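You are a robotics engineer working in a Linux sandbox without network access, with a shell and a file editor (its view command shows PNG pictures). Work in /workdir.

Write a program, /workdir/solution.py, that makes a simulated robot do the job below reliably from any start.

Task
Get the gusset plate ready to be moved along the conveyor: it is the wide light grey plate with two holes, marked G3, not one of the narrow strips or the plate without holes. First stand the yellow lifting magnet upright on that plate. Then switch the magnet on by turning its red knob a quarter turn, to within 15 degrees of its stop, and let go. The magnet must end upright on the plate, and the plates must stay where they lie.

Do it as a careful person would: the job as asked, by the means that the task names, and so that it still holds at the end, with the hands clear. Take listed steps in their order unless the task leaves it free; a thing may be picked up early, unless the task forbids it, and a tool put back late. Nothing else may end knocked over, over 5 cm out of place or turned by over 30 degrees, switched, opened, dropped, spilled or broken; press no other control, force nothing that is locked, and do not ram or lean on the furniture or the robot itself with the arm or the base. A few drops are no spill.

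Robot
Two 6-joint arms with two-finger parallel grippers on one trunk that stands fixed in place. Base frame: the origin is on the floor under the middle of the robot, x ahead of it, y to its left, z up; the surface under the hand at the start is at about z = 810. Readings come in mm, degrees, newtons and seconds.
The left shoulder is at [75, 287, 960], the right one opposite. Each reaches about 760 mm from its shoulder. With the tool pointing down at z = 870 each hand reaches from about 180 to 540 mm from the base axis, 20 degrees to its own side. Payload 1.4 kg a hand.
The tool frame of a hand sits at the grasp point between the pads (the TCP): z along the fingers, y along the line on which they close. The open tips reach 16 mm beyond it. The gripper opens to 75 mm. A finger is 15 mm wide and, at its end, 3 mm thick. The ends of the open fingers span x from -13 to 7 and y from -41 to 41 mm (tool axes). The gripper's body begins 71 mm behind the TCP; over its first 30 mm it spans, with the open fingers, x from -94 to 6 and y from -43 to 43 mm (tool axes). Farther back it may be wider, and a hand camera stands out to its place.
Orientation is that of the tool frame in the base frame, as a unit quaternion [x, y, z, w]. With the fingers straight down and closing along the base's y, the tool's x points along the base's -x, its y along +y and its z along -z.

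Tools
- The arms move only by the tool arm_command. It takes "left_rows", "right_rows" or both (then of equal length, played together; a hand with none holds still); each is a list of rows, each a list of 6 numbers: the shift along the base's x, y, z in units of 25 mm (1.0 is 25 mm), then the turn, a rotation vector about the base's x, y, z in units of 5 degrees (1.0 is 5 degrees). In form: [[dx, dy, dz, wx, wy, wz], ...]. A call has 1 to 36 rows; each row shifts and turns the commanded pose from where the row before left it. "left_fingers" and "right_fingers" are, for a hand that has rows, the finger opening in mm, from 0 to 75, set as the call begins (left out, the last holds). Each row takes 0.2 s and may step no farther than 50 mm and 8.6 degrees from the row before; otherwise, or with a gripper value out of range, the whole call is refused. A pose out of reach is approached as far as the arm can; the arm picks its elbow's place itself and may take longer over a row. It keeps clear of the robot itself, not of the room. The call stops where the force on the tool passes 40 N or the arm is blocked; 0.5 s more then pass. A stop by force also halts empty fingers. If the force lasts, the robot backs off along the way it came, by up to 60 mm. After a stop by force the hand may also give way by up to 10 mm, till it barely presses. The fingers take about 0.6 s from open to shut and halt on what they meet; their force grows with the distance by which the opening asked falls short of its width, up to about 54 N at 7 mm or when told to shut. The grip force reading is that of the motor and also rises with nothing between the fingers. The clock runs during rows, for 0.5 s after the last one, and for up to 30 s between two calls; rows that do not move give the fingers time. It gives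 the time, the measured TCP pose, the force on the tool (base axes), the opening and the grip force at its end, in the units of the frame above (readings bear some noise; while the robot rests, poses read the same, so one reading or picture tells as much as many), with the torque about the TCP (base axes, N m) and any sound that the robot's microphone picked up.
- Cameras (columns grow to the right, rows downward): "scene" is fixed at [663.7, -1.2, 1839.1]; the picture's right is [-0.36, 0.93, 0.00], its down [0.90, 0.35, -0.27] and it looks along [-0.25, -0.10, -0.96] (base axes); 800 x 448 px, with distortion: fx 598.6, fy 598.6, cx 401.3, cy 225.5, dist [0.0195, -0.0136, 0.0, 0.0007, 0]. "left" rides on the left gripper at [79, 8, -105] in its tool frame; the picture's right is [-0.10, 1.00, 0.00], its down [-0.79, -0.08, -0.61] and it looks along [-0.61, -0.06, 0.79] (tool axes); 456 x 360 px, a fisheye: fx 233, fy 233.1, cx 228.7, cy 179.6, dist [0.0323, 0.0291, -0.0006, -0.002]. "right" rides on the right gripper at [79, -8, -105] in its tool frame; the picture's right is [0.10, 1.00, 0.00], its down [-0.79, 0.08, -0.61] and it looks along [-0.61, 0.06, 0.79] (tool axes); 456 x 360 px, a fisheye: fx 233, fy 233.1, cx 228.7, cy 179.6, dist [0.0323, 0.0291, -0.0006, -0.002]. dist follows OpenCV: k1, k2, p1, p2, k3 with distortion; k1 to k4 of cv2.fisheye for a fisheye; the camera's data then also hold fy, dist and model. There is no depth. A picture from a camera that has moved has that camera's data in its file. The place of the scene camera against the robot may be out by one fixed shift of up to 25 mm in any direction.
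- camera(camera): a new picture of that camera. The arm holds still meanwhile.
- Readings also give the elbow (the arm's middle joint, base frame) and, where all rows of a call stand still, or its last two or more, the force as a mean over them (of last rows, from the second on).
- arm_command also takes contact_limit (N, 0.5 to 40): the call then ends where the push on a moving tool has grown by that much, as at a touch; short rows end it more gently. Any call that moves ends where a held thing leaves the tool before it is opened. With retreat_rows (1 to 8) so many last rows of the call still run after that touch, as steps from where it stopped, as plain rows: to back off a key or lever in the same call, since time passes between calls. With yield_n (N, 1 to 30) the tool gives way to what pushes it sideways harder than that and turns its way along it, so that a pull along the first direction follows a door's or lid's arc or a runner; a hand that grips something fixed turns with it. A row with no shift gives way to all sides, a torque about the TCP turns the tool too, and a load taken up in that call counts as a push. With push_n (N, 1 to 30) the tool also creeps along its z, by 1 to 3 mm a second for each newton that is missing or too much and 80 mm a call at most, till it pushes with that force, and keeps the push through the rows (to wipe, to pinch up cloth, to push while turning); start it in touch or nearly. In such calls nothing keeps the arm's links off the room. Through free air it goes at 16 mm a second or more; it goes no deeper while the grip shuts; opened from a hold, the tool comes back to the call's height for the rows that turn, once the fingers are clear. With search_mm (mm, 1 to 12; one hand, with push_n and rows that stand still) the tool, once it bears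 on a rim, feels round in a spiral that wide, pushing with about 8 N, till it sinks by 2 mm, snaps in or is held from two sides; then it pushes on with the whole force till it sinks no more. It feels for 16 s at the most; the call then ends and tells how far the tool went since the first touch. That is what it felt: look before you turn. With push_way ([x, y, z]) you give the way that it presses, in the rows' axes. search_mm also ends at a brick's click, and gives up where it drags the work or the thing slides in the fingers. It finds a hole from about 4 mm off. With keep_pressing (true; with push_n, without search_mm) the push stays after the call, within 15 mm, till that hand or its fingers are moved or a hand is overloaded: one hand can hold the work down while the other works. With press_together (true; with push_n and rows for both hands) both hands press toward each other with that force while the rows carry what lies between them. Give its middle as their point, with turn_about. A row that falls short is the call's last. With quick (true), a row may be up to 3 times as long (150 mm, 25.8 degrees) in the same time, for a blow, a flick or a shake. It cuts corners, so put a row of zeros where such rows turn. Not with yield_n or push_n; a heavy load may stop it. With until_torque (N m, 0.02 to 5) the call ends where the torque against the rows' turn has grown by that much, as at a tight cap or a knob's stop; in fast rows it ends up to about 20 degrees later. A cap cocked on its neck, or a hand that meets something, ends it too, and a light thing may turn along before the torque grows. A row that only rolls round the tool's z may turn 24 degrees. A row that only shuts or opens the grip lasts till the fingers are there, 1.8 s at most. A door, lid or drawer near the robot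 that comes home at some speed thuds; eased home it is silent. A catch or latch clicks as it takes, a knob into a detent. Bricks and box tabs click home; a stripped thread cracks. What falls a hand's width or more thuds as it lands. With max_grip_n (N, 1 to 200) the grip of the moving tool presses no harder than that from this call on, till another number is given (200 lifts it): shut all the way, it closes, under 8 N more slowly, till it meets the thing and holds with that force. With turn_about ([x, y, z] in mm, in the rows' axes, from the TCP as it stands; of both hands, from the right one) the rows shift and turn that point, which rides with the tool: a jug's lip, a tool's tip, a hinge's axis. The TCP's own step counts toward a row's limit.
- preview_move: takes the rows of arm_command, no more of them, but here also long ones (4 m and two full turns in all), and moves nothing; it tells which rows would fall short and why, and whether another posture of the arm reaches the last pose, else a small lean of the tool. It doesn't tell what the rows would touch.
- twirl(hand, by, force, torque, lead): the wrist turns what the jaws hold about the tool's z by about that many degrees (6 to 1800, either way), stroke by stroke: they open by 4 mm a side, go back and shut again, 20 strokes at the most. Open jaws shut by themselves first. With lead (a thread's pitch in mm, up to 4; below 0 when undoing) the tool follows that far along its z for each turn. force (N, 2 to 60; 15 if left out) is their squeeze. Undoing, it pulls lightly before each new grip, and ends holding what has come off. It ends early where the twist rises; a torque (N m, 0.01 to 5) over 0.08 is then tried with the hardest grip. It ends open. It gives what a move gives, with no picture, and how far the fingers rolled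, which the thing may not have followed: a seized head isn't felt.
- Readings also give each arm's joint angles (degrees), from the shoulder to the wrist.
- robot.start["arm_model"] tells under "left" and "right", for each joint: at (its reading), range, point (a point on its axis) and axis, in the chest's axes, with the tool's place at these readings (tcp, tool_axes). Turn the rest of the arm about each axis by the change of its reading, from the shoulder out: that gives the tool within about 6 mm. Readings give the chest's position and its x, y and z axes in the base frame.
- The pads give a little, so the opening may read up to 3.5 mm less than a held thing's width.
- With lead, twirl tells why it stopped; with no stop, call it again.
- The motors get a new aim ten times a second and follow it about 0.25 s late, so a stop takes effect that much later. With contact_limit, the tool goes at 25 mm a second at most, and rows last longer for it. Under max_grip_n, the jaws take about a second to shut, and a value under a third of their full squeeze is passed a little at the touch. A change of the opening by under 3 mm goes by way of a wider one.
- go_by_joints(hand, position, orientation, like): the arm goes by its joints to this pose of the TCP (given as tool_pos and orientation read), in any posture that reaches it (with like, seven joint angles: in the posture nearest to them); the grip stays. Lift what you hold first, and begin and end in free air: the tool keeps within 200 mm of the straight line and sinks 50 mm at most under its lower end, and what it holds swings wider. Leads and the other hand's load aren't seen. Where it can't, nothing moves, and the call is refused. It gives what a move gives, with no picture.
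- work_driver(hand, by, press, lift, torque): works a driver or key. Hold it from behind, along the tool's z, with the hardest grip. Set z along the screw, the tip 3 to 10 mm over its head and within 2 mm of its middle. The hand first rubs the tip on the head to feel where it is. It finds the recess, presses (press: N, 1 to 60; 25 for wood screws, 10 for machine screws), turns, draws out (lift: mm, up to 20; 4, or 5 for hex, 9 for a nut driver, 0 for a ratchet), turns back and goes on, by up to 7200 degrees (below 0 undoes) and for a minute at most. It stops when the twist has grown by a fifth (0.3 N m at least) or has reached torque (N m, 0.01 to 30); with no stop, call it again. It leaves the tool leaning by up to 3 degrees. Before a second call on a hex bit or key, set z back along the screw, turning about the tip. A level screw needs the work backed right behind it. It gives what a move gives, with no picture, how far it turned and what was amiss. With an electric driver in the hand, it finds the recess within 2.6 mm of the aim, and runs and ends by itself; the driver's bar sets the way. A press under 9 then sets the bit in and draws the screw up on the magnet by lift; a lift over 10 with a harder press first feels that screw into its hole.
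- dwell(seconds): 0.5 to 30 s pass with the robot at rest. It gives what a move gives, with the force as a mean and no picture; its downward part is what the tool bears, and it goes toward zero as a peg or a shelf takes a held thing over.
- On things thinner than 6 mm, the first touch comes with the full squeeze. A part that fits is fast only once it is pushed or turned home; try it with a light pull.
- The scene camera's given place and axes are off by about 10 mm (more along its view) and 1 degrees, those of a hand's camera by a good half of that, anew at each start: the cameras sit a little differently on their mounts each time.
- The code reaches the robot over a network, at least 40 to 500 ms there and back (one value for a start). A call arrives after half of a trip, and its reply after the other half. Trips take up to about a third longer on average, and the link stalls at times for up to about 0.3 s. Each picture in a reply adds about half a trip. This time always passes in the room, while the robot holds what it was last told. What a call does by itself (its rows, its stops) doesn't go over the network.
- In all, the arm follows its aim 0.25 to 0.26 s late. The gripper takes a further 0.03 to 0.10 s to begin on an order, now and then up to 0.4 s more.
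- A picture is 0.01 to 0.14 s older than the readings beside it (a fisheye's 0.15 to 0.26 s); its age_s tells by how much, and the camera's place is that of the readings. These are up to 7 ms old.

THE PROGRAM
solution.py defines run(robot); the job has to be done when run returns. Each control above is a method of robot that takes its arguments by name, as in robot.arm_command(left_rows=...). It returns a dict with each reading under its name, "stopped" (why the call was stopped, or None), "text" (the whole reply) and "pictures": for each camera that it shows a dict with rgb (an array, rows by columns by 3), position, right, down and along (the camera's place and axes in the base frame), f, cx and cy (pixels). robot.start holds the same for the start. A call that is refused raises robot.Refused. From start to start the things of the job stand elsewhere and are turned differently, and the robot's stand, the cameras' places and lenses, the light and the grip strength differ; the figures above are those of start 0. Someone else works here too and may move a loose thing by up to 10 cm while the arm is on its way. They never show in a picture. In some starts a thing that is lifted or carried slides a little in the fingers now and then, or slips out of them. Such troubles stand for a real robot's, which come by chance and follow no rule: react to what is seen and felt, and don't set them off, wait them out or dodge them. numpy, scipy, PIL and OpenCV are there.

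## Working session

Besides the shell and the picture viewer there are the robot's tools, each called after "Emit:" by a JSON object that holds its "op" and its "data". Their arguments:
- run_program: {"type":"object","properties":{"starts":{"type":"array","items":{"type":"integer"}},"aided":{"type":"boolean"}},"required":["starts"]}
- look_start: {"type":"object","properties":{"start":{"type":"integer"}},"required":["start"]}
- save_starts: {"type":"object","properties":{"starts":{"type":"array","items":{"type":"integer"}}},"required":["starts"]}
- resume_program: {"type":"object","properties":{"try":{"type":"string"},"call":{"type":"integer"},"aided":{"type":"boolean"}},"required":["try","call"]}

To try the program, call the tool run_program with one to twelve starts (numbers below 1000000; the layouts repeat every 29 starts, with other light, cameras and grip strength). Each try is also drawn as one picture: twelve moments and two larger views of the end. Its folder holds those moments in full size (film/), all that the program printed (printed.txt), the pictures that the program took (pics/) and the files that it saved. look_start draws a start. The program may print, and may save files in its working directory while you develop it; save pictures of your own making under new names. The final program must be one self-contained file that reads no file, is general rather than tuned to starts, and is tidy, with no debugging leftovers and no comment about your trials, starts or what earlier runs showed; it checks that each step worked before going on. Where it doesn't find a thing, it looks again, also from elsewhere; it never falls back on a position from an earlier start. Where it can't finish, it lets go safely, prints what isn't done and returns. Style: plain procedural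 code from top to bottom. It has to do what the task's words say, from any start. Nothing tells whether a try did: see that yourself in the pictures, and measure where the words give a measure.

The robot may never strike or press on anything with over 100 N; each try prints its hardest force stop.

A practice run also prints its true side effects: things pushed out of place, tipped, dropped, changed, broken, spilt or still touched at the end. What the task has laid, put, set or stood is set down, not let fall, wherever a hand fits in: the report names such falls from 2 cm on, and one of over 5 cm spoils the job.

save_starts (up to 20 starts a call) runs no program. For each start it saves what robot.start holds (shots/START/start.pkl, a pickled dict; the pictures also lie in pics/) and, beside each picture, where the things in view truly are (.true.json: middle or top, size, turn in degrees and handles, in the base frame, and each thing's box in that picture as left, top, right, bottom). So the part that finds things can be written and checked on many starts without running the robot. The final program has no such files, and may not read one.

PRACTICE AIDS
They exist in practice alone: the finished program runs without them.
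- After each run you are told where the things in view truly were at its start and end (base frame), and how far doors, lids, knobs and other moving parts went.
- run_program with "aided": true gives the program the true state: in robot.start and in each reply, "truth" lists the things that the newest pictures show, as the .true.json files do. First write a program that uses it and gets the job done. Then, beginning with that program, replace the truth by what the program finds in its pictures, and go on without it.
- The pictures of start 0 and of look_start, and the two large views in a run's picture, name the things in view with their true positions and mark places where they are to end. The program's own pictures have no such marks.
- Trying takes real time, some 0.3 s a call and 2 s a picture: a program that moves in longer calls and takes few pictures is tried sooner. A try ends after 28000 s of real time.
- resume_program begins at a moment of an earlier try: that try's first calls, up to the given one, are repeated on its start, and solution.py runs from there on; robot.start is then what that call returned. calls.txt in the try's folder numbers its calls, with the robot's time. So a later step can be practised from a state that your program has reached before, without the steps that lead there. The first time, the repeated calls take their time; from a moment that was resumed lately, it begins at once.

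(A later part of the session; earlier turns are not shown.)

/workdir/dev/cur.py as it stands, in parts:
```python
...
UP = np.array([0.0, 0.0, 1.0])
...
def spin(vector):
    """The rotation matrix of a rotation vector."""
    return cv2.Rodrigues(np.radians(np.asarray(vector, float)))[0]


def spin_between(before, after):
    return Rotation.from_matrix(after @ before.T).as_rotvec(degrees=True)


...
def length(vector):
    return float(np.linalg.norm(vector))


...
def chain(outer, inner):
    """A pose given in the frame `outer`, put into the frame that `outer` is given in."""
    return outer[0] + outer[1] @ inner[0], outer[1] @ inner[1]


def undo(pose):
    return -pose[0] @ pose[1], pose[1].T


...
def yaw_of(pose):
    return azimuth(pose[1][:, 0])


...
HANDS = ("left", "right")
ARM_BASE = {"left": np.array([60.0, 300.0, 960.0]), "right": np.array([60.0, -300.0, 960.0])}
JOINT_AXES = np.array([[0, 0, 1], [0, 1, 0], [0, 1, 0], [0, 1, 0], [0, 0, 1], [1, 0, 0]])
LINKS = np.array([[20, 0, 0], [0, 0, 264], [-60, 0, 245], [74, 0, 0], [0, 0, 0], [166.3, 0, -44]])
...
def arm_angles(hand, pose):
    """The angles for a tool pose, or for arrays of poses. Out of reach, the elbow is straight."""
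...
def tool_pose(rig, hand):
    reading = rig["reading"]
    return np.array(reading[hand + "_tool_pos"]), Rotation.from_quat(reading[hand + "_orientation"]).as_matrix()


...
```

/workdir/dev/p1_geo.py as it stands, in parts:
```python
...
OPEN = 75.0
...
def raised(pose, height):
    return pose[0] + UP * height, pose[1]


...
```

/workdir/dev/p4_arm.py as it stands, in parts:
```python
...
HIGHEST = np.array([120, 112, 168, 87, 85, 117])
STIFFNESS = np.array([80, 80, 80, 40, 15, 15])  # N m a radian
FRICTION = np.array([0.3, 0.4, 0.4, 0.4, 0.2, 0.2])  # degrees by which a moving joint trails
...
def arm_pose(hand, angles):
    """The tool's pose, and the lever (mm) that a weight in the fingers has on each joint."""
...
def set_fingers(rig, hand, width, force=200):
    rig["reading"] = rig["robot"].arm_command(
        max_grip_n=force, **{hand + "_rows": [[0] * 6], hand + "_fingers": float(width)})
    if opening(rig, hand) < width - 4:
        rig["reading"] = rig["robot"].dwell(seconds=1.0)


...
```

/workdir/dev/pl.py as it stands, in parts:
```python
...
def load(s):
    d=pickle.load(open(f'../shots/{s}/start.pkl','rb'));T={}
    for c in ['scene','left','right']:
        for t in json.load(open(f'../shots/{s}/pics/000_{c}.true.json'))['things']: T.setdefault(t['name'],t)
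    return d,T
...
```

```bash
cd /workdir/dev && cat > cmdlog.py <<'E'
from pl import *
import pickle,sys,glob
def cmdlog(path):
    L=pickle.load(open(path+'/log.pkl','rb'));r0=L[0][2];out=[]
    cmd={h:tool_pose(dict(reading=r0),h) for h in HANDS};prev=r0
    for n,kw,r in L[1:]:
        if n!='arm_command':continue
        for h in HANDS:
            if h+'_rows' not in kw: continue
            rows=kw[h+'_rows']
            if r['stopped']: rows=rows[:int(r['stopped'].split()[3])]
            for row in rows: cmd[h]=(cmd[h][0]+np.array(row[:3])*25,spin(np.array(row[3:])*5)@cmd[h][1])
            m=tool_pose(dict(reading=r),h);pm=tool_pose(dict(reading=prev),h)
            out.append(dict(t=r['clock'],h=h,cmd=cmd[h],m=m,pm=pm,F=np.array(r[h+'_force']),M=np.array(r[h+'_moment']),w=r[h+'_grip_width'],stopped=r['stopped'],n=len(rows),text=r['text']))
            if r['stopped']: cmd={k:tool_pose(dict(reading=r),k) if k==h else cmd[k] for k in HANDS}
        prev=r
    return out
def jac(h,q):
    position, axes, J = ARM_BASE[h], np.eye(3), []
    for axis, link, angle in zip(JOINT_AXES, LINKS, q-np.array([0,0,0,90,0,0])):
        J.append((position, axes @ axis));axes = axes @ spin(axis * angle);position = position + axes @ link
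    return np.array([np.r_[np.cross(a,position-p)/1000,a] for p,a in J])
if __name__=='__main__':
    for e in cmdlog(sys.argv[1]):
        if float(sys.argv[2])<e['t']<float(sys.argv[3]):
            h=e['h'];q=arm_angles(h,e['m']);tau=jac(h,q)@np.r_[e['F'],e['M']]
            print('%.1f'%e['t'],h[0],e['n'],'m',e['m'][0],'cmd-m',e['cmd'][0]-e['m'][0],'%.0f %.1f'%(length(e['cmd'][0]-e['m'][0]),length(spin_between(e['m'][1],e['cmd'][1]))),'dq',arm_angles(h,e['cmd'])-q,'tau',tau,'F',e['F'],e['w'],(e['stopped'] or '')[28:55])
E
python cmdlog.py ../runs/007_start1 25 42; echo; python cmdlog.py ../runs/007_start1 60 110 | grep -v ' 7[45]\.[0-9] $';  echo; python cmdlog.py ../runs/007_start2 20 34; echo;  python cmdlog.py ../runs/007_start5 20 34
```

```text
25.5 l 2 m [512.  147.6 916.2] cmd-m [2.4 0.2 8.1] 8 1.0 dq [ 0.3 -0.7 -0.5  0.3 -0.7  0.3] tau [-0.2  1.   1.   0.4 -0.  -0. ] F [-0.6 -0.2 -2.3] 74.9 
27.2 l 1 m [512.3 148.6 916.6] cmd-m [ 2.1 -0.8  7.7] 8 0.9 dq [ 0.1 -0.6 -0.5  0.2 -0.2 -0. ] tau [-0.1 -0.4 -0.8 -0.5  0.1  0. ] F [ 1.3 -1.1  0.5] 15.9 
29.3 l 7 m [509.1 149.1 919. ] cmd-m [26.1 -8.6 66.5] 72 11.7 dq [ 0.  -3.5 -2.8 -5.4 -0.6  0.1] tau [-0.2  4.   2.5  0.9  0.1  0.1] F [ 3.3 -1.6 -9.6] 15.9 
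30.6 l 3 m [494.6 153.5 921.4] cmd-m [ 42.1 -13.1 100.5] 110 19.0 dq [  0.2  -4.7  -4.  -10.2  -1.1   0.1] tau [-0.1  4.7  2.9  0.9  0.1  0.1] F [  4.4  -1.7 -11.2] 15.9 
31.8 l 3 m [504.1 149.8 930.9] cmd-m [ 47.6 -13.1 120.9] 131 23.0 dq [  0.4  -4.5  -4.8 -13.6  -1.1   0.1] tau [-0.4  8.1  7.4  3.2  0.1 -0. ] F [ -1.2  -0.3 -18. ] 15.9 
33.6 l 3 m [498.1 155.5 922.3] cmd-m [ 60.1 -19.4 146.5] 160 29.6 dq [  0.3  -4.9  -5.  -19.7  -1.8  -0.2] tau [0.2 0.6 0.5 0.2 0.1 0.1] F [ 0.5  0.4 -1.5] 15.4 : the arm was blocked; the 
34.7 l 2 m [498.4 155.4 921.9] cmd-m [-0.3  0.1  0.4] 1 0.0 dq [ 0.  -0.1  0.   0.1 -0.   0. ] tau [0.4 0.6 0.2 0.2 0.2 0. ] F [ 1.7  0.4 -0.7] 15.8 
36.7 l 7 m [507.3 152.8 916.8] cmd-m [-29.6  10.  -51.3] 60 10.8 dq [-0.1  3.7  1.3  5.9  0.8  0.1] tau [-0.3 -3.1 -0.4  0.2 -0.2  0. ] F [-8.1  2.   7.6] 15.8 
38.0 l 3 m [514.  149.7 915.6] cmd-m [-38.4  13.7 -67.2] 79 13.9 dq [-0.   4.9  1.7  7.4  0.9  0.3] tau [-0.1 -5.  -2.7 -1.  -0.2  0. ] F [-5.6  1.7 11.3] 15.8 
39.2 l 1 m [497.6 154.9 878. ] cmd-m [-22.    8.5 -29.6] 38 7.7 dq [-0.2  1.9  0.2  5.5  1.2  0.2] tau [-0.3 -0.5 -0.1 -0.  -0.2 -0. ] F [-1.2 -0.2  1. ] 75.2 
41.1 l 6 m [451.5 178.4 925. ] cmd-m [-19.    7.4 -19.2] 28 6.1 dq [0.  0.6 0.5 5.  0.7 0.6] tau [ 0.1 -0.1 -0.9 -0.6  0.1  0. ] F [ 3.1 -0.9 -0.3] 75.2 

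61.2 l 1 m [515.6 149.7 914.8] cmd-m [-14.8   6.2 -21.2] 27 5.7 dq [ 0.   0.7  0.2  4.7  0.6 -0.1] tau [-0.  -0.4 -0.1 -0.1  0.1  0.1] F [-1.1  0.   0.8] 15.7 
63.3 l 7 m [515.5 149.2 917. ] cmd-m [ 7.2 -0.8 37.6] 38 4.6 dq [ 0.1 -3.6 -1.4  0.4  0.2  0.2] tau [-0.3  4.8  4.   1.7  0.   0. ] F [ -0.1  -0.5 -10.7] 15.7 
64.6 l 3 m [499.3 154.6 919.9] cmd-m [21.5 -6.1 71.2] 75 11.3 dq [-0.1 -5.3 -2.7 -3.2 -0.   0.3] tau [-0.5  7.8  6.7  2.7  0.2 -0. ] F [ -0.1  -1.3 -18. ] 15.7 
66.3 l 3 m [497.5 155.6 917.3] cmd-m [ 36.5 -12.2 102.9] 110 18.5 dq [-0.2 -6.1 -3.4 -8.9 -0.1  0.1] tau [-0.2  0.2  0.1  0.1  0.1  0. ] F [ 0.2 -0.8 -0.1] 15.7 : the arm was blocked; the 
67.4 l 2 m [497.5 155.5 917.1] cmd-m [0.  0.1 0.2] 0 0.0 dq [ 0. -0. -0.  0. -0.  0.] tau [ 0.1 -0.  -0.3 -0.1  0.1  0. ] F [ 1.  -0.2  0.5] 15.7 
69.5 l 7 m [506.7 151.9 914.3] cmd-m [-29.5  11.1 -53.5] 62 10.9 dq [0.1 4.  1.4 5.5 0.8 0.2] tau [ 0.  -5.7 -3.  -1.  -0.3  0. ] F [-6.6  2.4 13.2] 15.7 
70.7 l 3 m [518.1 149.  912.4] cmd-m [-43.3  14.7 -69. ] 83 14.7 dq [-0.   4.5  2.1  8.1  0.9  0.3] tau [ 0.  -5.4 -3.  -1.2 -0.2 -0. ] F [-5.7  1.8 12.1] 15.7 
93.1 l 1 m [518.4 149.2 914.5] cmd-m [-0.  -1.1 -3.1] 3 1.0 dq [-0.3  0.6 -0.8  1.2  0.6 -0. ] tau [0.3 0.1 1.  0.5 0.1 0.1] F [-3.5  1.6  0. ] 15.8 
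95.2 l 7 m [518.4 148.9 916.3] cmd-m [21.1 -8.4 56.9] 61 9.7 dq [-0.2 -3.3 -2.2 -4.2 -0.2  0. ] tau [-0.6  4.8  5.4  2.5 -0.1 -0.1] F [ -5.4   0.6 -10.1] 15.8 
96.5 l 3 m [503.1 153.9 919.3] cmd-m [ 35.2 -11.   91.6] 99 16.4 dq [ 0.1 -4.9 -3.6 -7.7 -0.8  0.1] tau [0.4 7.2 6.5 2.7 0.4 0.1] F [ -0.7   1.2 -16.4] 15.8 
97.7 l 3 m [ 556.3  138.3 1042.6] cmd-m [-5.2  1.8 -2.5] 6 0.4 dq [ 0.  -0.9  1.3 -0.  -0.   0.3] tau [-0.3  0.1 -0.4 -0.2 -0.  -0. ] F [ 1.7 -1.2  0.2] 0.0 
98.7 l 2 m [ 555.   137.7 1038.6] cmd-m [ -6.8   2.8 -11.8] 14 2.3 dq [ 0.1 -0.4  1.1  1.6 -0.   0.3] tau [ 0.   0.4  1.2  0.6 -0.1  0. ] F [-3.3  1.2 -1.4] 0.0 : the held thing left the t

21.0 l 2 m [534.4  36.9 925.7] cmd-m [-0.2 -2.8 -3.7] 5 0.5 dq [-0.1  0.5 -0.  -0.4 -0.4  0.1] tau [1.2 0.5 1.7 1.2 0.4 0.3] F [-3.9  4.8 -0.7] 75.0 
22.0 l 2 m [535.5  35.8 927.1] cmd-m [ 1.2 -1.  -0.7] 2 0.3 dq [-0.   0.2 -0.1 -0.4  0.  -0.1] tau [0.9 0.7 1.2 0.8 0.2 0.2] F [-2.   3.  -1.1] 75.0 
23.7 l 1 m [536.4  35.3 927.4] cmd-m [ 0.3 -0.5 -1. ] 1 0.1 dq [-0.   0.2 -0.2  0.1 -0.  -0.1] tau [ 0.   0.2  0.4  0.2 -0.  -0. ] F [-1.1  0.8 -0.6] 15.5 
25.7 l 7 m [535.8  36.8 930.4] cmd-m [16.5 -5.4 59.4] 62 9.3 dq [-0.1 -3.7 -2.5 -2.8  2.4 -0.1] tau [-0.1  6.1  2.8  0.1 -1.  -0.1] F [  5.5  -3.2 -12.2] 15.5 
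26.9 l 3 m [518.8  43.5 936.2] cmd-m [ 29.7 -11.9  86.7] 92 15.5 dq [-0.1 -4.9 -4.  -6.4  3.6  0.3] tau [ 0.6  7.4  6.   2.1 -0.6  0.2] F [ -3.3   2.9 -15. ] 15.5 
28.1 l 3 m [532.9  35.4 950.6] cmd-m [32.7 -8.6 97.6] 103 18.0 dq [ 0.1 -5.  -4.  -8.4  4.4 -0.1] tau [-0.4  7.2  4.8  1.4 -1.   0.1] F [  0.4  -1.2 -13.8] 15.5 
31.1 l 7 m [516.3  41.1 927.1] cmd-m [ 49.1 -24.6 130.9] 142 25.2 dq [  0.5  -6.4  -3.4 -15.2  -0.4  -1. ] tau [ 0.  -0.2  0.2  0.3  0.   0. ] F [-1.3  0.7  0.7] 15.6 : the arm was blocked; the 
32.1 l 2 m [516.3  41.1 927. ] cmd-m [0.  0.  0.1] 0 0.0 dq [ 0. -0. -0.  0.  0.  0.] tau [-0.4 -0.6 -0.3  0.  -0.1  0.1] F [-0.8 -0.3  1.3] 15.5 

21.1 l 1 m [535.6 118.1 929.3] cmd-m [ 1.1 -2.3 -2.5] 4 0.3 dq [-0.3  0.5 -0.3 -0.2  0.3  0.1] tau [ 0.   0.   0.5  0.4 -0.1 -0.1] F [-2.   1.   0.2] 15.7 
23.2 l 7 m [534.4 118.2 932. ] cmd-m [ 14.  -11.9  52.6] 56 9.1 dq [-0.3 -3.  -2.7 -3.  -2.9 -0.1] tau [1.1 3.5 1.6 0.1 0.9 0.3] F [ 4.2  1.  -7.5] 15.7 
24.4 l 3 m [521.5 121.7 936.7] cmd-m [ 25.2 -14.2  83.7] 89 15.1 dq [-0.1 -4.8 -4.3 -5.6 -3.8 -0.1] tau [-0.3  6.9  5.3  1.5  0.9  0.1] F [ -1.4   0.2 -15. ] 15.7 
25.7 l 3 m [531.6 122.  947.4] cmd-m [ 27.5 -16.6  97.9] 103 18.5 dq [-0.1 -5.4 -4.  -8.8 -4.6 -0.4] tau [-0.9  8.2  7.2  2.7  0.8 -0.2] F [ -4.8   0.1 -17.2] 15.7 
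26.7 l 2 m [539.8 120.1 955. ] cmd-m [ 21.5 -19.2 101.2] 105 19.3 dq [-0.3 -5.8 -3.2 -9.5 -5.6 -0.1] tau [ 2.   6.3  2.2 -0.4  2.   0.3] F [ 11.1  -0.2 -12.8] 15.7 
30.1 l 9 m [532.4  -9.8 938.1] cmd-m [ 42.2 -35.1 141. ] 151 26.7 dq [ -0.4  -4.8  -5.5 -16.2  -2.5   0.3] tau [ 0.1  1.7  1.2  0.5  0.  -0.1] F [ 0.2  0.1 -2.8] 15.6 : the arm was blocked; the 
31.1 l 2 m [535.9 -11.4 936.9] cmd-m [-3.1  1.4 -4. ] 5 1.3 dq [-0.1  0.2 -0.2  1.2  0.2 -0. ] tau [ 0.3  1.   0.7  0.4  0.  -0.1] F [ 0.9  0.1 -1.4] 15.8 
33.1 l 7 m [539.2 -16.8 932.8] cmd-m [-19.8  18.2 -70.4] 75 11.6 dq [0.1 5.7 0.6 5.1 2.  0.1] tau [ 0.1 -6.2 -2.9 -0.4 -0.3 -0. ] F [-6.   4.  11.4] 15.8 
```

```bash
cd /workdir && grep -v "plate score\|!! None \['stops so far[^']*'\]" runs/007_start20/dbg.txt | cut -c1-190 | awk '$1>26 && $1<60 || $1>325'
```

```text
 26.8 follow left 2 err [-1.3 -0.5 -6.1] [-0.1 0.3 0.8 -0.7 -0. 0.2] load 0.0 F [4.8, -3.4, -0.3] w 74.8
 26.8 look [547.6 172.8 886.3] yaw 55 tilt 2 knob 5 fit 0.001 tcp in M [ 2.8 -0.1 101.9] | true [543.0, 176.0, 883.0] 53.0 0 -0.0
 28.8 follow left 2 err [-0.9 1.4 -4.8] [ 0.1 0.6 -0.2 0.5 -0.1 -0.1] load 0.0 F [-0.3, -0.3, -2.6] w 74.8
 30.0 follow left 2 err [ 0.9 -1.4 2.4] [-0.1 -0.3 0.1 -0.4 -0.2 0.3] load 0.0 F [4.5, -2.4, -0.8] w 74.8
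 31.3 follow left 2 err [-2.4 0.6 -0.7] [-0. -0.3 0.5 0.1 -0.1 0.1] load 0.0 F [-1.7, 2.1, -0.5] w 74.8
 32.5 follow left 2 err [-1.3 0.1 0. ] [-0. -0.4 0.6 -0.2 -0.1 -0.2] load 0.0 F [-2.9, 1.2, -2.4] w 74.8
 32.5 look [547.9 172.6 885.8] yaw 55 tilt 2 knob 5 fit 0.001 tcp in M [ 0.3 0.1 109.7] | true [543.0, 176.0, 883.0] 53.0 0 -0.0
 35.0 fingers left 0.0 15.6 57.8 [546.4, 173.4, 932.7]
 37.2 follow left 7 err [-0.3 0.2 3. ] [-0. -0.1 -0.5 0.8 0.1 -0.4] load 11.0 F [-3.8, 3.4, -11.9] w 15.6
 38.6 follow left 3 err [10.6 1.8 53.6] [-0.1 -3.1 -4. 0.5 3. -0.2] load 11.0 F [3.3, -1.3, 0.0] w 0.0
 39.7 !! stopped in row 1 (left hand): the held thing left the tool; the commanded pose is now the measured one ['stopped in row 1 (left hand): the held thing left the tool; the commanded po
 39.7 follow left 5 err [10.6 2.4 51.7] [ 0. -3.1 -3.8 0.3 2.7 -0. ] load 11.0 F [-2.2, 3.0, -1.1] w 0.0
 41.1 fingers left 75.0 74.5 0.1 [556.8, 175.9, 1014.2]
 43.1 follow left 6 err [ 0. -4.7 2.9] [-0.5 0.3 -0.9 0.3 0.1 -0.2] load 0.0 F [-0.9, 3.1, -2.1] w 74.5
 47.8 follow left 19 err [-1.9 -2. 5.2] [-0.2 -0.4 -0.9 1.2 -0.1 -0.4] load 0.0 F [2.5, -1.5, 0.4] w 74.5
 47.8 survey [528.5 171.4 820. ] 53 [ 710.8 -173.5 826. ] shift [0. 0. 0.] on False
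 47.8 plan left (0, 40, -13) [528.5 171.4 820. ] 53 -> [510. 50. 820.] 285 plate [ 710.8 -173.5 826. ] cost 10.4 rest 7.5
 55.2 follow left 20 err [-5. -2.2 0.2] [-0.5 -0.7 0.9 0. -0.4 -0. ] load 0.0 F [-3.4, 5.1, -1.3] w 74.5
 55.2 look [533.5 177.9 883.3] yaw 55 tilt 2 knob 5 fit 0.001 tcp in M [-108.8 3.8 185.3] | true [526.0, 181.0, 883.0] 54.0 0 0.0
 58.9 follow left 8 err [ 0.7 -2.7 -1.1] [-0.4 0.1 0.3 -0.7 0.4 -0.3] load 0.0 F [-1.5, 0.9, -0.1] w 74.5
 58.9 look [532.5 180.9 884.7] yaw 55 tilt 2 knob 5 fit 0.000 tcp in M [-33. -0.9 131.9] | true [526.0, 181.0, 883.0] 54.0 0 0.0
326.2 fingers right 0.0 15.5 57.9 [753.6, -160.6, 932.0]
328.5 follow right 7 err [-3.9 -0.6 5.9] [-0. -0.3 -1.6 3.2 0.1 -0. ] load 11.0 F [11.9, 2.0, -9.3] w 15.6
330.0 follow right 3 err [-14.8 -2. -22. ] [ 0.1 -0.1 0.8 5. 0.1 -0.3] load 11.0 F [-18.1, -3.5, -13.6] w 15.6
331.4 follow right 3 err [ -5.7 -0.6 -19.5] [ 0.1 2.4 -3.2 4.7 -0.3 0.1] load 11.0 F [-22.1, -4.3, -14.3] w 15.6
333.4 !! stopped in row 3 (right hand): the arm was blocked; the commanded pose is now the measured one ['stops so far: 6, the hardest at 40 N', 'stopped in row 3 (right hand): the arm was b
333.4 follow right 3 err [ -7.4 -1.7 -25.8] [-0.1 2.6 -2.8 5. 0.1 0.2] load 11.0 F [-11.9, -2.2, -3.2] w 15.6
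334.6 follow right 2 err [ 0.1 -0.3 1.8] [-0. 0.2 -0.8 0.6 0.1 -0.1] load 11.0 F [2.6, -0.3, 0.9] w 15.6
336.7 !! None ['right hand out of reach, approached as far as the arm can: row 6 (row 6: the arm is stretched; short by 6.0 mm and 1.0 degrees)', 'stops so far: 6, the hardest at 40 N']
336.7 follow right 7 err [12.3 4.1 -4.2] [ 0.2 7.5 -12.7 3.4 -0.2 0.1] load 0.0 F [-2.4, -0.5, 8.4] w 15.6
338.4 !! stopped in row 3 (right hand): the arm was blocked; the commanded pose is now the measured one ['right hand out of reach, approached as far as the arm can: row 2 (row 2: the arm is 
338.4 follow right 4 err [19.9 3. 53.2] [ -0.1 4.8 -16.2 4. 0.2 -0. ] load 0.0 F [-2.1, -0.3, 1.2] w 15.5
339.9 fingers right 75.0 74.9 0.2 [764.5, -158.5, 931.8]
341.9 follow right 6 err [ 35.6 9.6 -41.8] [ 0.3 22. -36.1 19.5 -0.2 0.1] load 0.0 F [-2.3, -1.0, -3.6] w 74.9
344.0 follow right 6 err [ 5.3 -0.4 19. ] [-0.1 0.3 -3.9 1.7 0.2 -0.2] load 0.0 F [3.3, 0.8, 1.5] w 74.9
350.9 !! stopped in row 28 (right hand): the arm was blocked; the commanded pose is now the measured one ['stops so far: 8, the hardest at 40 N', 'stopped in row 28 (right hand): the arm was
350.9 follow right 28 err [294.9 -86.2 72.8] [ 2.3 63.7 -86.9 5.1 1.9 -0.9] load 0.0 F [-1.9, 0.1, -3.3] w 74.9
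350.9 survey [ 759.3 -175.3 826. ] -167 [ 711.3 -173.5 826. ] shift [0. 0. 0.] on True
353.9 !! None ['right hand out of reach, approached as far as the arm can: row 1 (row 1: joint 3, 4 at its end (1 is at the shoulder); short by 16.0 mm and 2.0 degrees)', 'stops so far: 8, t
353.9 follow right 11 err [ -60.1 -244.8 81.9] [-27. 9.7 -40.8 39.4 -1.7 2.7] load 0.0 F [0.9, -0.4, 0.0] w 74.9
355.0 !! None ['right hand out of reach, approached as far as the arm can: row 1 (row 1: joint 3, 4 at its end (1 is at the shoulder); short by 12.0 mm and 2.0 degrees)', 'stops so far: 8, t
355.0 follow right 21 err [ -58.9 -244.8 130.4] [-27. 11.1 -54.6 52.4 -1.7 2.7] load 0.0 F [-2.4, -0.1, -3.5] w 74.9
355.0 look [ 770.3 -151.2 873.7] yaw -167 tilt 1 knob 179 fit 0.010 tcp in M [286.8 249.4 275.5] | true [760.0, -160.0, 889.0] -166.0 0 0.0
357.5 fingers right 58.0 57.8 0.0 [542.4, -457.9, 1088.6]
358.6 !! None ['right hand out of reach, approached as far as the arm can: row 1 (row 1: joint 3, 4 at its end (1 is at the shoulder); short by 36.0 mm and 7.0 degrees)', 'stops so far: 8, t
358.6 follow right 7 err [ 53.4 -16.5 16.3] [ 0.2 2.9 -5. -10.6 -0.1 0.2] load 0.0 F [-1.0, 0.6, -2.5] w 57.8
359.8 fingers right 75.0 75.0 0.0 [542.7, -457.9, 1082.7]
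359.8 look [ 771.4 -150.3 872.8] yaw -167 tilt 1 knob 180 fit 0.011 tcp in M [287.7 249.9 276.9] | true [760.0, -160.0, 889.0] -166.0 0 0.0
361.6 !! None ['right hand out of reach, approached as far as the arm can: row 1 (row 1: joint 3, 4 at its end (1 is at the shoulder); short by 25.0 mm and 5.0 degrees)', 'stops so far: 8, t
361.6 follow right 19 err [296.7 -86.5 68.1] [ 2.4 64.9 -88.1 5.7 1.7 -1. ] load 0.0 F [2.0, -0.7, 3.0] w 75.0
361.6 survey [ 759.3 -175.3 826. ] -167 [ 711.2 -173.6 826. ] shift [0. 0. 0.] on True
```

```bash
cd /workdir/dev && cat > blk.py <<'E'
from cmdlog import *
rows=[]
for p in sorted(glob.glob('../runs/00[67]_start*')):
    E=cmdlog(p);clean={h:True for h in HANDS}
    for i,e in enumerate(E):
        h=e['h'];d=e['cmd'][0]-e['m'][0];dq=arm_angles(h,e['cmd'])-arm_angles(h,e['m'])
        if clean[h] and (length(d)>85 or e['stopped']):
            x=''
            if e['stopped']:
                free=[]
                for f in E[i+1:]:
                    if f['stopped']:break
                    if f['h']==h and f['w']>70: free.append(f)
                if len(free)>3:
                    off=np.median([f['cmd'][0]-f['m'][0] for f in free[1:]],0);ro=np.median([spin_between(f['m'][1],f['cmd'][1]) for f in free[1:4]],0)
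                    x='before sink %.0f %.1f'%(length(d+off),length(spin_between(e['m'][1],e['cmd'][1])+ro))+str(d+off)
            print(p[8:],'%.1f'%e['t'],'dt %.2f'%(e['t']-E[i-1]['t']-.2*e['n']),h[0],e['n'],'m',e['m'][0],'moved %.0f'%length(e['m'][0]-e['pm'][0]),'%.0f %.1f'%(length(d),length(spin_between(e['m'][1],e['cmd'][1]))),dq,e['F'],(e['stopped'] or '')[28:55],x)
        if e['stopped']: clean[h]=False
E
python blk.py
```

```text
006_start0 80.6 dt 0.80 r 8 m [ 525.3 -226.2  955.9] moved 123 90 16.2 [ 0.1 -4.4 -4.3 -7.6  0.  -0. ] [ -2.6   0.1 -16.1]  
007_start1 30.6 dt 0.70 l 3 m [494.6 153.5 921.4] moved 15 110 19.0 [  0.2  -4.7  -4.  -10.2  -1.1   0.1] [  4.4  -1.7 -11.2]  
007_start1 31.8 dt 0.60 l 3 m [504.1 149.8 930.9] moved 14 131 23.0 [  0.4  -4.5  -4.8 -13.6  -1.1   0.1] [ -1.2  -0.3 -18. ]  
007_start1 33.6 dt 1.20 l 3 m [498.1 155.5 922.3] moved 12 160 29.6 [  0.3  -4.9  -5.  -19.7  -1.8  -0.2] [ 0.5  0.4 -1.5] : the arm was blocked; the  before sink 135 23.9[ 44.9 -13.3 126.7]
007_start16 27.8 dt 0.80 l 3 m [486.9 184.4 940. ] moved 14 88 16.1 [ 0.  -5.2 -3.8 -7.  -2.1 -0.1] [ -4.1  -0.5 -16.7]  
007_start16 29.0 dt 0.80 l 2 m [488.6 180.7 946.9] moved 8 92 17.2 [-0.1 -5.2 -3.9 -8.  -2.2  0.1] [  7.8  -1.6 -13.3]  
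007_start16 73.8 dt 1.20 r 3 m [527.6  74.7 928.3] moved 19 106 17.8 [ 0.5 -4.8 -3.5 -9.4 -3.2 -0.3] [-1.3 -1.2 -0.4] ): the arm was blocked; the 
007_start17 24.5 dt 0.60 l 3 m [470.2 -52.8 938.2] moved 19 101 16.5 [-0.2 -5.1 -3.9 -7.  -2.2  0.5] [ -5.8   5.1 -17.1]  
007_start17 26.2 dt 1.10 l 3 m [474.  -51.8 932.5] moved 7 138 23.8 [ -0.2  -6.   -5.2 -11.7  -4.1   1. ] [-0.9  0.7 -0.8] : the arm was blocked; the  before sink 114 19.9[ 22.9 -28.4 108. ]
007_start17 140.4 dt 0.60 r 3 m [515.1 -25.4 939.4] moved 14 96 15.1 [ 0.1 -5.  -3.6 -6.7 -2.8 -0.9] [ -2.   -0.7 -14.3]  
007_start17 141.6 dt 0.60 r 3 m [517.9 -20.4 948.4] moved 11 116 19.9 [  0.2  -5.2  -3.9 -10.7  -4.2  -0.8] [ -4.9  -6.2 -18.4]  
007_start17 142.8 dt 0.60 r 3 m [527.6 -18.4 959.1] moved 15 121 21.2 [  0.3  -5.1  -3.9 -12.1  -4.7  -0.5] [ -7.9  -5.1 -16.2]  
007_start17 146.1 dt 1.50 r 9 m [ 609.4 -118.   943.5] moved 130 152 26.4 [ -0.5  -5.1  -5.1 -16.   -2.9   0.1] [-1.4 -0.2 -2.5] ): the arm was blocked; the before sink 125 21.2[ 33.6   7.9 120.3]
007_start2 26.9 dt 0.60 l 3 m [518.8  43.5 936.2] moved 19 92 15.5 [-0.1 -4.9 -4.  -6.4  3.6  0.3] [ -3.3   2.9 -15. ]  
007_start2 28.1 dt 0.60 l 3 m [532.9  35.4 950.6] moved 22 103 18.0 [ 0.1 -5.  -4.  -8.4  4.4 -0.1] [  0.4  -1.2 -13.8]  
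007_start2 31.1 dt 1.60 l 7 m [516.3  41.1 927.1] moved 29 142 25.2 [  0.5  -6.4  -3.4 -15.2  -0.4  -1. ] [-1.3  0.7  0.7] : the arm was blocked; the  before sink 124 21.4[ 37.7 -20.1 116.2]
007_start2 136.0 dt 0.60 r 3 m [529.6   8.8 959.6] moved 23 85 15.1 [-0.2 -4.3 -3.3 -6.6  4.1 -0.8] [ -7.1  -2.5 -14.2]  
007_start2 139.0 dt 1.00 r 10 m [ 572.3 -113.9  953.8] moved 130 100 16.4 [-1.5 -6.  -2.4 -7.6 -1.4 -0.9] [  8.2   4.7 -10.7]  
007_start2 141.6 dt 0.60 r 10 m [ 625.1 -281.6  971.5] moved 177 97 16.5 [-0.3 -4.1 -3.8 -8.6 -1.5 -0.5] [ -4.6   0.2 -14.5]  
007_start2 145.2 dt 2.00 r 8 m [ 623.2 -281.2  941.1] moved 30 95 17.2 [ -0.3  -4.4  -2.1 -10.8  -1.6  -0.7] [-0.1  0.2 -2.4] ): the arm was blocked; the 
007_start20 39.7 dt 0.90 l 1 m [ 557.   175.8 1012.4] moved 2 6 1.8 [-0.2 -0.7  0.7 -1.5  1.  -0.1] [-2.2  3.  -1.1] : the held thing left the t before sink 3 1.7[1.4 1.5 2. ]
007_start20 125.7 dt 0.90 r 3 m [524.6  48.2 938.3] moved 9 112 17.9 [-0.3 -5.4 -4.7 -6.8  4.8 -0.5] [  1.1  -0.1 -15. ]  
007_start20 127.6 dt 1.30 r 3 m [525.3  44.4 932.5] moved 7 145 25.4 [ -0.4  -5.9  -5.9 -11.6   8.   -1. ] [-2.7  0.  -2.7] ): the arm was blocked; the 
007_start3 30.0 dt 0.70 l 3 m [534.8 118.9 925.6] moved 18 97 16.3 [-0.3 -4.9 -4.1 -7.1 -0.9  0.5] [ -4.4   1.3 -15.3]  
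007_start3 31.4 dt 0.80 l 3 m [550.2 114.7 940.7] moved 22 110 19.1 [-0.3 -5.2 -4.1 -9.2 -1.2  1.2] [  2.3  -0.1 -14. ]  
007_start3 34.3 dt 1.30 l 8 m [527.7  75.1 956.4] moved 48 94 16.3 [-0.2 -3.  -4.9 -8.1  4.3  1.6] [ -8.1   6.2 -15.7]  
007_start3 76.9 dt 0.80 r 3 m [508.9  23.1 958.1] moved 13 87 15.2 [ 0.  -4.2 -3.4 -7.4 -0.7  0.7] [ -7.5  -6.6 -15.1]  
007_start3 79.8 dt 1.30 r 8 m [561.9 -83.8 948.8] moved 120 102 16.9 [ 0.  -6.4 -2.8 -7.5  0.6  0.7] [ -0.6   0.1 -14.8]  
007_start3 82.0 dt 0.80 r 7 m [ 600.2 -179.3  980.1] moved 108 88 15.4 [ 0.  -4.1 -3.4 -7.8  1.   1. ] [ -6.2  -0.9 -15.1]  
007_start3 85.9 dt 1.90 r 10 m [ 603.2 -178.   942.4] moved 38 88 15.0 [-0.1 -5.2 -1.7 -8.   1.   0.9] [ 7.4  1.1 -7.5]  
007_start4 41.5 dt 0.70 r 3 m [403.3 104.1 955.7] moved 14 91 14.9 [ 0.3 -4.9 -4.  -5.6 -1.6  0.5] [ -1.9  -2.6 -15.7]  
007_start4 43.2 dt 1.10 r 3 m [400.4 105.9 946.4] moved 10 127 21.6 [ 0.4 -6.7 -4.9 -9.3 -3.5  1. ] [-2.1 -0.5 -3.6] ): the arm was blocked; the before sink 97 16.6[18.9 21.6 93.1]
007_start5 24.4 dt 0.60 l 3 m [521.5 121.7 936.7] moved 14 89 15.1 [-0.1 -4.8 -4.3 -5.6 -3.8 -0.1] [ -1.4   0.2 -15. ]  
007_start5 25.7 dt 0.70 l 3 m [531.6 122.  947.4] moved 15 103 18.5 [-0.1 -5.4 -4.  -8.8 -4.6 -0.4] [ -4.8   0.1 -17.2]  
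007_start5 26.7 dt 0.60 l 2 m [539.8 120.1 955. ] moved 11 105 19.3 [-0.3 -5.8 -3.2 -9.5 -5.6 -0.1] [ 11.1  -0.2 -12.8]  
007_start5 30.1 dt 1.60 l 9 m [532.4  -9.8 938.1] moved 131 151 26.7 [ -0.4  -4.8  -5.5 -16.2  -2.5   0.3] [ 0.2  0.1 -2.8] : the arm was blocked; the  before sink 128 21.6[ 33.1 -21.1 121.4]
```

```bash
cd /workdir/dev && cat > tilt.py <<'E'
from cmdlog import *
for p in sorted(glob.glob('../runs/'+sys.argv[1])):
    L=pickle.load(open(p+'/log.pkl','rb'));r=L[0][2];before=None
    for n,kw,x in L[1:]:
        if n=='arm_command': r=x
        if n=='fit':
            h=kw['hand'];M=kw['pose'];T=tool_pose(dict(reading=r),h);R=chain(undo(M),T)
            if r[h+'_grip_width']<30:
                z=spin(-UP*yaw_of(M))@M[1][:,2]
                print(p[8:],r['clock'],h[0],'top leans x %.0f y %.0f'%tuple(np.degrees(z[:2])),'tcp',before[0],R[0],'toolz',before[1][:,2]*10,'turned(tool axes)',before[1].T@spin_between(R[1],before[1]),'w',r[h+'_grip_width'],r[h+'_grasp_force'])
            else: before=R
E
python tilt.py '00[67]_start*'; head -24 ../runs/007_start1/calls.txt | cut -c1-150; grep -c 'w 0.0' ../runs/007*/dbg.txt
```

```text
006_start0 29.0 l top leans x 11 y 1 tcp [  0.    0.2 107.2] [  3.5   2.  109.6] toolz [-5.2 -0.1 -8.5] turned(tool axes) [ -1.5 -10.1   1.3] w 15.4 54.4
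006_start0 33.8 l top leans x 14 y 3 tcp [  0.    0.2 107.2] [  4.1  -0.  110.1] toolz [-5.2 -0.1 -8.5] turned(tool axes) [ -1.5 -10.    1.2] w 15.4 54.1
006_start0 75.1 r top leans x 8 y 3 tcp [ -1.5   1.  109.2] [ -1.4   0.6 113.3] toolz [-5.5  0.3 -8.3] turned(tool axes) [-0.9 -8.1  0.8] w 15.5 54.6
006_start0 82.9 r top leans x 9 y 5 tcp [ -1.5   1.  109.2] [ -1.    0.8 113.5] toolz [-5.5  0.3 -8.3] turned(tool axes) [-0.8 -7.8  0.9] w 15.5 54.2
007_start16 29.0 l top leans x 11 y -1 tcp [  0.    2.6 108.4] [  2.5   1.9 111.6] toolz [-5.7 -0.3 -8.2] turned(tool axes) [ -1.3 -12.    1.1] w 15.3 57.1
007_start16 33.6 l top leans x 13 y 3 tcp [  0.    2.6 108.4] [  2.6  -0.  111.8] toolz [-5.7 -0.3 -8.2] turned(tool axes) [ -1.5 -12.4   1. ] w 15.3 56.8
007_start16 192.8 r top leans x 6 y 0 tcp [ -0.3   2.2 109.8] [  0.5   1.1 112.1] toolz [-7.5 -0.  -6.6] turned(tool axes) [-0.1 -6.5  2.3] w 15.7 56.3
007_start16 279.8 r top leans x 8 y -0 tcp [  0.4   0.4 109.5] [  2.2   0.7 112.2] toolz [-7.5 -0.1 -6.6] turned(tool axes) [-0.1 -7.5  1.3] w 15.6 56.6
007_start16 285.0 r top leans x 8 y 2 tcp [  0.4   0.4 109.5] [  2.1   0.4 112.7] toolz [-7.5 -0.1 -6.6] turned(tool axes) [-0.  -7.6  1.2] w 15.6 56.7
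007_start17 64.6 l top leans x 5 y 3 tcp [  0.8  -2.3 109.6] [  2.9  -2.7 111.5] toolz [-6.7 -1.5 -7.3] turned(tool axes) [-1.8 -6.3  0.6] w 16.0 52.5
007_start17 103.7 l top leans x 7 y 2 tcp [  0.7  -0.3 108.5] [  1.8  -0.4 110.2] toolz [-6.5  0.  -7.6] turned(tool axes) [-0.7 -6.9  0.8] w 15.3 53.1
007_start17 107.9 l top leans x 10 y 4 tcp [  0.7  -0.3 108.5] [  3.1   0.2 110.5] toolz [-6.5  0.  -7.6] turned(tool axes) [-0.9 -7.   0.6] w 15.3 53.3
007_start17 142.8 r top leans x 7 y 4 tcp [ -1.8  -1.1 108.2] [ -0.4   2.  110.5] toolz [-8.4  0.3 -5.4] turned(tool axes) [-1.3 -7.3  1.8] w 15.5 53.0
007_start2 28.1 l top leans x -6 y -1 tcp [  2.   -1.1 108. ] [  0.8  -0.4 110.6] toolz [ 7.4 -1.7 -6.5] turned(tool axes) [ 1.9 -5.7 -2. ] w 15.5 49.3
007_start2 64.0 l top leans x -8 y -1 tcp [  3.    3.2 108.9] [ -2.6   1.5 107.9] toolz [ 6.6  1.4 -7.4] turned(tool axes) [ 1.5 -9.  -0.9] w 15.3 49.7
007_start2 98.2 l top leans x -9 y -2 tcp [  2.7  -0.4 108.9] [  1.5   0.2 113.3] toolz [ 5.7  1.6 -8.1] turned(tool axes) [ -0.4 -10.9   1.3] w 15.7 50.0
007_start2 101.0 l top leans x -12 y 0 tcp [  2.7  -0.4 108.9] [  3.9   0.6 112.7] toolz [ 5.7  1.6 -8.1] turned(tool axes) [ -0.5 -10.7   1.3] w 15.7 50.3
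007_start2 136.0 r top leans x 10 y -4 tcp [ -2.    2.9 109.8] [ -0.9   1.7 111.3] toolz [-6.3  1.5 -7.6] turned(tool axes) [ 1.7 -9.3 -2.1] w 15.3 49.5
007_start2 141.6 r top leans x 10 y -2 tcp [ -2.    2.9 109.8] [ -0.6   1.5 113.3] toolz [-6.3  1.5 -7.6] turned(tool axes) [ -3.5 -11.1   1.4] w 15.5 49.9
007_start20 69.9 l top leans x -4 y 2 tcp [  3.6  -2.9 109.8] [  2.9   0.3 110.6] toolz [ 7.6 -1.3 -6.3] turned(tool axes) [ 0.5 -4.8 -1. ] w 15.5 58.3
007_start20 79.0 l top leans x -8 y 4 tcp [  3.6  -2.9 109.8] [  3.6  -1.1 110.4] toolz [ 7.6 -1.3 -6.3] turned(tool axes) [ 0.5 -6.3 -0.8] w 15.5 58.2
007_start20 250.4 r top leans x 3 y -1 tcp [ -1.8   0.2 107.8] [ -1.8   1.6 109.3] toolz [-8.5  1.1 -5.1] turned(tool axes) [ 0.9 -4.3 -1.8] w 15.5 58.7
007_start20 286.5 r top leans x 6 y 1 tcp [ -2.1   1.8 109. ] [ -2.3   0.5 117.5] toolz [-8.4  1.3 -5.2] turned(tool axes) [ 1.1 -7.4 -1.5] w 15.5 58.1
007_start3 31.4 l top leans x 2 y -4 tcp [  0.6  -3.2 108.9] [ -0.1  -4.8 111.2] toolz [-5.5 -4.1 -7.3] turned(tool axes) [-1.6 -2.3  1.8] w 15.4 52.3
007_start3 37.1 l top leans x 3 y 1 tcp [  0.6  -3.2 108.9] [  0.8  -3.4 111.6] toolz [-5.5 -4.1 -7.3] turned(tool axes) [-1.7 -2.4  1.7] w 15.4 52.6
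007_start3 76.9 r top leans x 4 y 0 tcp [  0.5  -2.1 109.9] [  0.7  -0.9 110.3] toolz [-5.3 -1.9 -8.3] turned(tool axes) [-0.7 -2.8  0.8] w 15.5 52.0
007_start3 82.0 r top leans x 5 y 2 tcp [  0.5  -2.1 109.9] [  1.2  -1.2 110.6] toolz [-5.3 -1.9 -8.3] turned(tool axes) [-0.5 -3.2  0.8] w 15.5 51.9
007_start4 189.1 r top leans x 8 y 8 tcp [  0.9  -2.6 108.7] [  1.8   0.2 111.8] toolz [-4.1 -3.  -8.7] turned(tool axes) [-1.6 -8.5  1.3] w 15.3 60.2
007_start4 196.0 r top leans x 12 y 9 tcp [  0.9  -2.6 108.7] [  1.9  -0.1 113.4] toolz [-4.1 -3.  -8.7] turned(tool axes) [  0.4 -12.3   0.4] w 15.3 59.9
007_start4 232.9 r top leans x 12 y 2 tcp [  1.6   1.3 109.7] [  1.2   0.5 115. ] toolz [-4.7  0.3 -8.8] turned(tool axes) [ 0.1 -7.9  0.3] w 16.0 59.7
007_start4 234.8 r top leans x 13 y 3 tcp [  1.6   1.3 109.7] [  1.    0.8 115.5] toolz [-4.7  0.3 -8.8] turned(tool axes) [ 0.2 -8.6  0.3] w 15.9 59.9
007_start5 26.7 l top leans x 6 y 2 tcp [ -0.9   0.3 110. ] [ -0.2  -2.  113. ] toolz [-8.4 -0.2 -5.4] turned(tool axes) [-1.9 -6.4  3.1] w 15.7 55.1
007_start5 394.6 l top leans x 5 y -0 tcp [ -0.5   1.5 107.8] [  2.2  -1.3 111. ] toolz [-8.5 -0.1 -5.3] turned(tool axes) [-0.7 -6.5  1.5] w 15.6 53.8
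007_start5 396.8 l top leans x 5 y 3 tcp [ -0.5   1.5 107.8] [  2.   -0.6 111.2] toolz [-8.5 -0.1 -5.3] turned(tool axes) [-1.  -6.3  1.6] w 15.6 54.0
1 2.4 s arm_command
2 2.5 s camera
3 4.9 s arm_command
4 7.8 s arm_command
5 7.9 s camera
6 8.3 s camera
7 13.6 s arm_command
8 13.7 s camera
9 17.1 s arm_command
10 17.2 s camera
11 18.6 s arm_command
12 18.8 s camera
13 20.6 s arm_command
14 21.6 s arm_command
15 22.7 s arm_command
16 22.8 s camera
17 24.4 s arm_command
18 25.5 s arm_command
19 25.6 s camera
20 27.2 s arm_command
21 29.3 s arm_command
22 30.6 s arm_command
23 31.8 s arm_command
24 33.6 s arm_command
../runs/007_start1/dbg.txt:4
../runs/007_start16/dbg.txt:0
../runs/007_start17/dbg.txt:0
../runs/007_start2/dbg.txt:0
../runs/007_start20/dbg.txt:5
../runs/007_start3/dbg.txt:0
../runs/007_start4/dbg.txt:0
../runs/007_start5/dbg.txt:0
```

```bash
cd /workdir/dev && sed -i 's/STIFFNESS = np.array(\[80, 80, 80, 40, 15, 15\])/STIFFNESS = np.array([80, 80, 80, 10, 10, 10])/' p4_arm.py && cat > e3.py <<'E'

def do_job(rig):
    h='left';rig[h]['mount']=np.array([-8.7,.5,-.8])
    T=tool_pose(rig,h);q=arm_angles(h,T)
    def go(seq):
        aims=[]
        for dz,w in [cur[0]]+seq:
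            a=arm_angles(h,raised(T,dz));aims.append(arm_pose(h,a+np.degrees(w*arm_pose(h,a)[1]/1000/STIFFNESS))[0])
        rows=[np.concatenate([(b[0]-a[0])/25,spin_between(a[1],b[1])/5]).tolist() for a,b in zip(aims,aims[1:])]
        rig['reading']=r=rig['robot'].arm_command(left_rows=rows);cur[0]=seq[-1]
        print(r['clock'],seq[-1],len(rows),'cmd',aims[-1][0]-T[0],'m',tool_pose(rig,h)[0]-T[0],r['left_force'],r['left_grip_width'],r['stopped'])
        if r['stopped']: cur[0]=(0,0)
    cur=[(0,0)]
    up=[(0,w) for w in (2,4,6,8,10,11)]
    go(up+[(0,11)]*10+up[::-1]+[(0,0)])
    for w in (5,6,7,8,9,10,11):
        a=cur[0][1]
        go([(0,x) for x in np.linspace(a,w,6)[1:]]+[(0,w)]*3)
    a=cur[0][1]
    go([(0,x) for x in np.linspace(a,0,7)[1:]])
    set_fingers(rig,h,OPEN)
E
cat p1_geo.py p2_vis.py p3_scene.py p4_arm.py p5_job.py e3.py x_dbg.py > ../solution.py
```

```text
(no output)
```

Emit:
{"op": "resume_program", "data": {"try": "007_start1", "call": 20, "aided": true}}

```text
start 1: the program ran to its end; ended at 52 s after 10 calls; force stops 0; side effects: none; picture: runs/008_start1/film.png
truly, at the start (base frame, mm): lifting magnet middle [505.0, 146.0, 883.0], turned -116.0 degrees; two-hole gusset plate middle [577.0, -140.0, 823.0], turned -96.0 degrees; magnet knob middle [452.0, 171.0, 853.0], turned to 0.0 degrees (shut 0.0, open 90.0); narrow bright flat bar middle [674.0, 336.0, 823.0], turned 126.0 degrees
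truly, at the end (base frame, mm): lifting magnet middle [504.0, 146.0, 883.0], turned -116.0 degrees; two-hole gusset plate middle [577.0, -140.0, 823.0], turned -96.0 degrees; magnet knob middle [451.0, 172.0, 853.0], turned to 0.0 degrees (shut 0.0, open 90.0); narrow bright flat bar middle [674.0, 336.0, 823.0], turned 126.0 degrees
truly, parts that move: magnet knob turns from 0 (shut) to 90 (open) degrees: 0 at the start, 0 to 0 on the way, 0 at the end
32.5 (0, 0) 23 cmd [0. 0. 0.] m [-0.4 -0.4  0.1] [1.9, -1.5, -1.3] 15.9 None
34.8 (0, 5) 8 cmd [19.9 -6.6 40.2] m [-0.2 -1.6  1.3] [1.4, -0.1, -4.9] 15.9 None
37.0 (0, 6) 8 cmd [23.3 -7.8 48.6] m [ 0.  -1.2  1.6] [0.7, -0.2, -5.2] 15.9 None
39.3 (0, 7) 8 cmd [26.6 -9.  57.1] m [ 0.5 -0.8  1.7] [-0.4, 0.1, -6.1] 15.9 None
41.5 (0, 8) 8 cmd [ 29.6 -10.   65.7] m [ 0.5 -0.9  2. ] [-1.9, 0.4, -8.1] 15.9 None
43.8 (0, 9) 8 cmd [ 32.5 -11.1  74.4] m [ 0.8 -0.6  2.2] [-0.5, -0.4, -9.0] 15.9 None
46.1 (0, 10) 8 cmd [ 35.2 -12.   83.2] m [ 0.6 -0.8  2.5] [-0.4, -1.1, -9.6] 15.9 None
49.1 (0, 11) 8 cmd [ 37.7 -12.9  92.1] m [-0.8 -0.2 -0.2] [0.8, -1.9, -0.7] 15.9 stopped in row 8 (left hand): the arm was blocked; the commanded pose is now the measured one
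50.9 (0, np.float64(0.0)) 6 cmd [0. 0. 0.] m [-0.8 -0.2 -0.2] [1.5, 0.9, -0.3] 15.9 None
Done: the magnet stands on plate G3 and is switched on.
```

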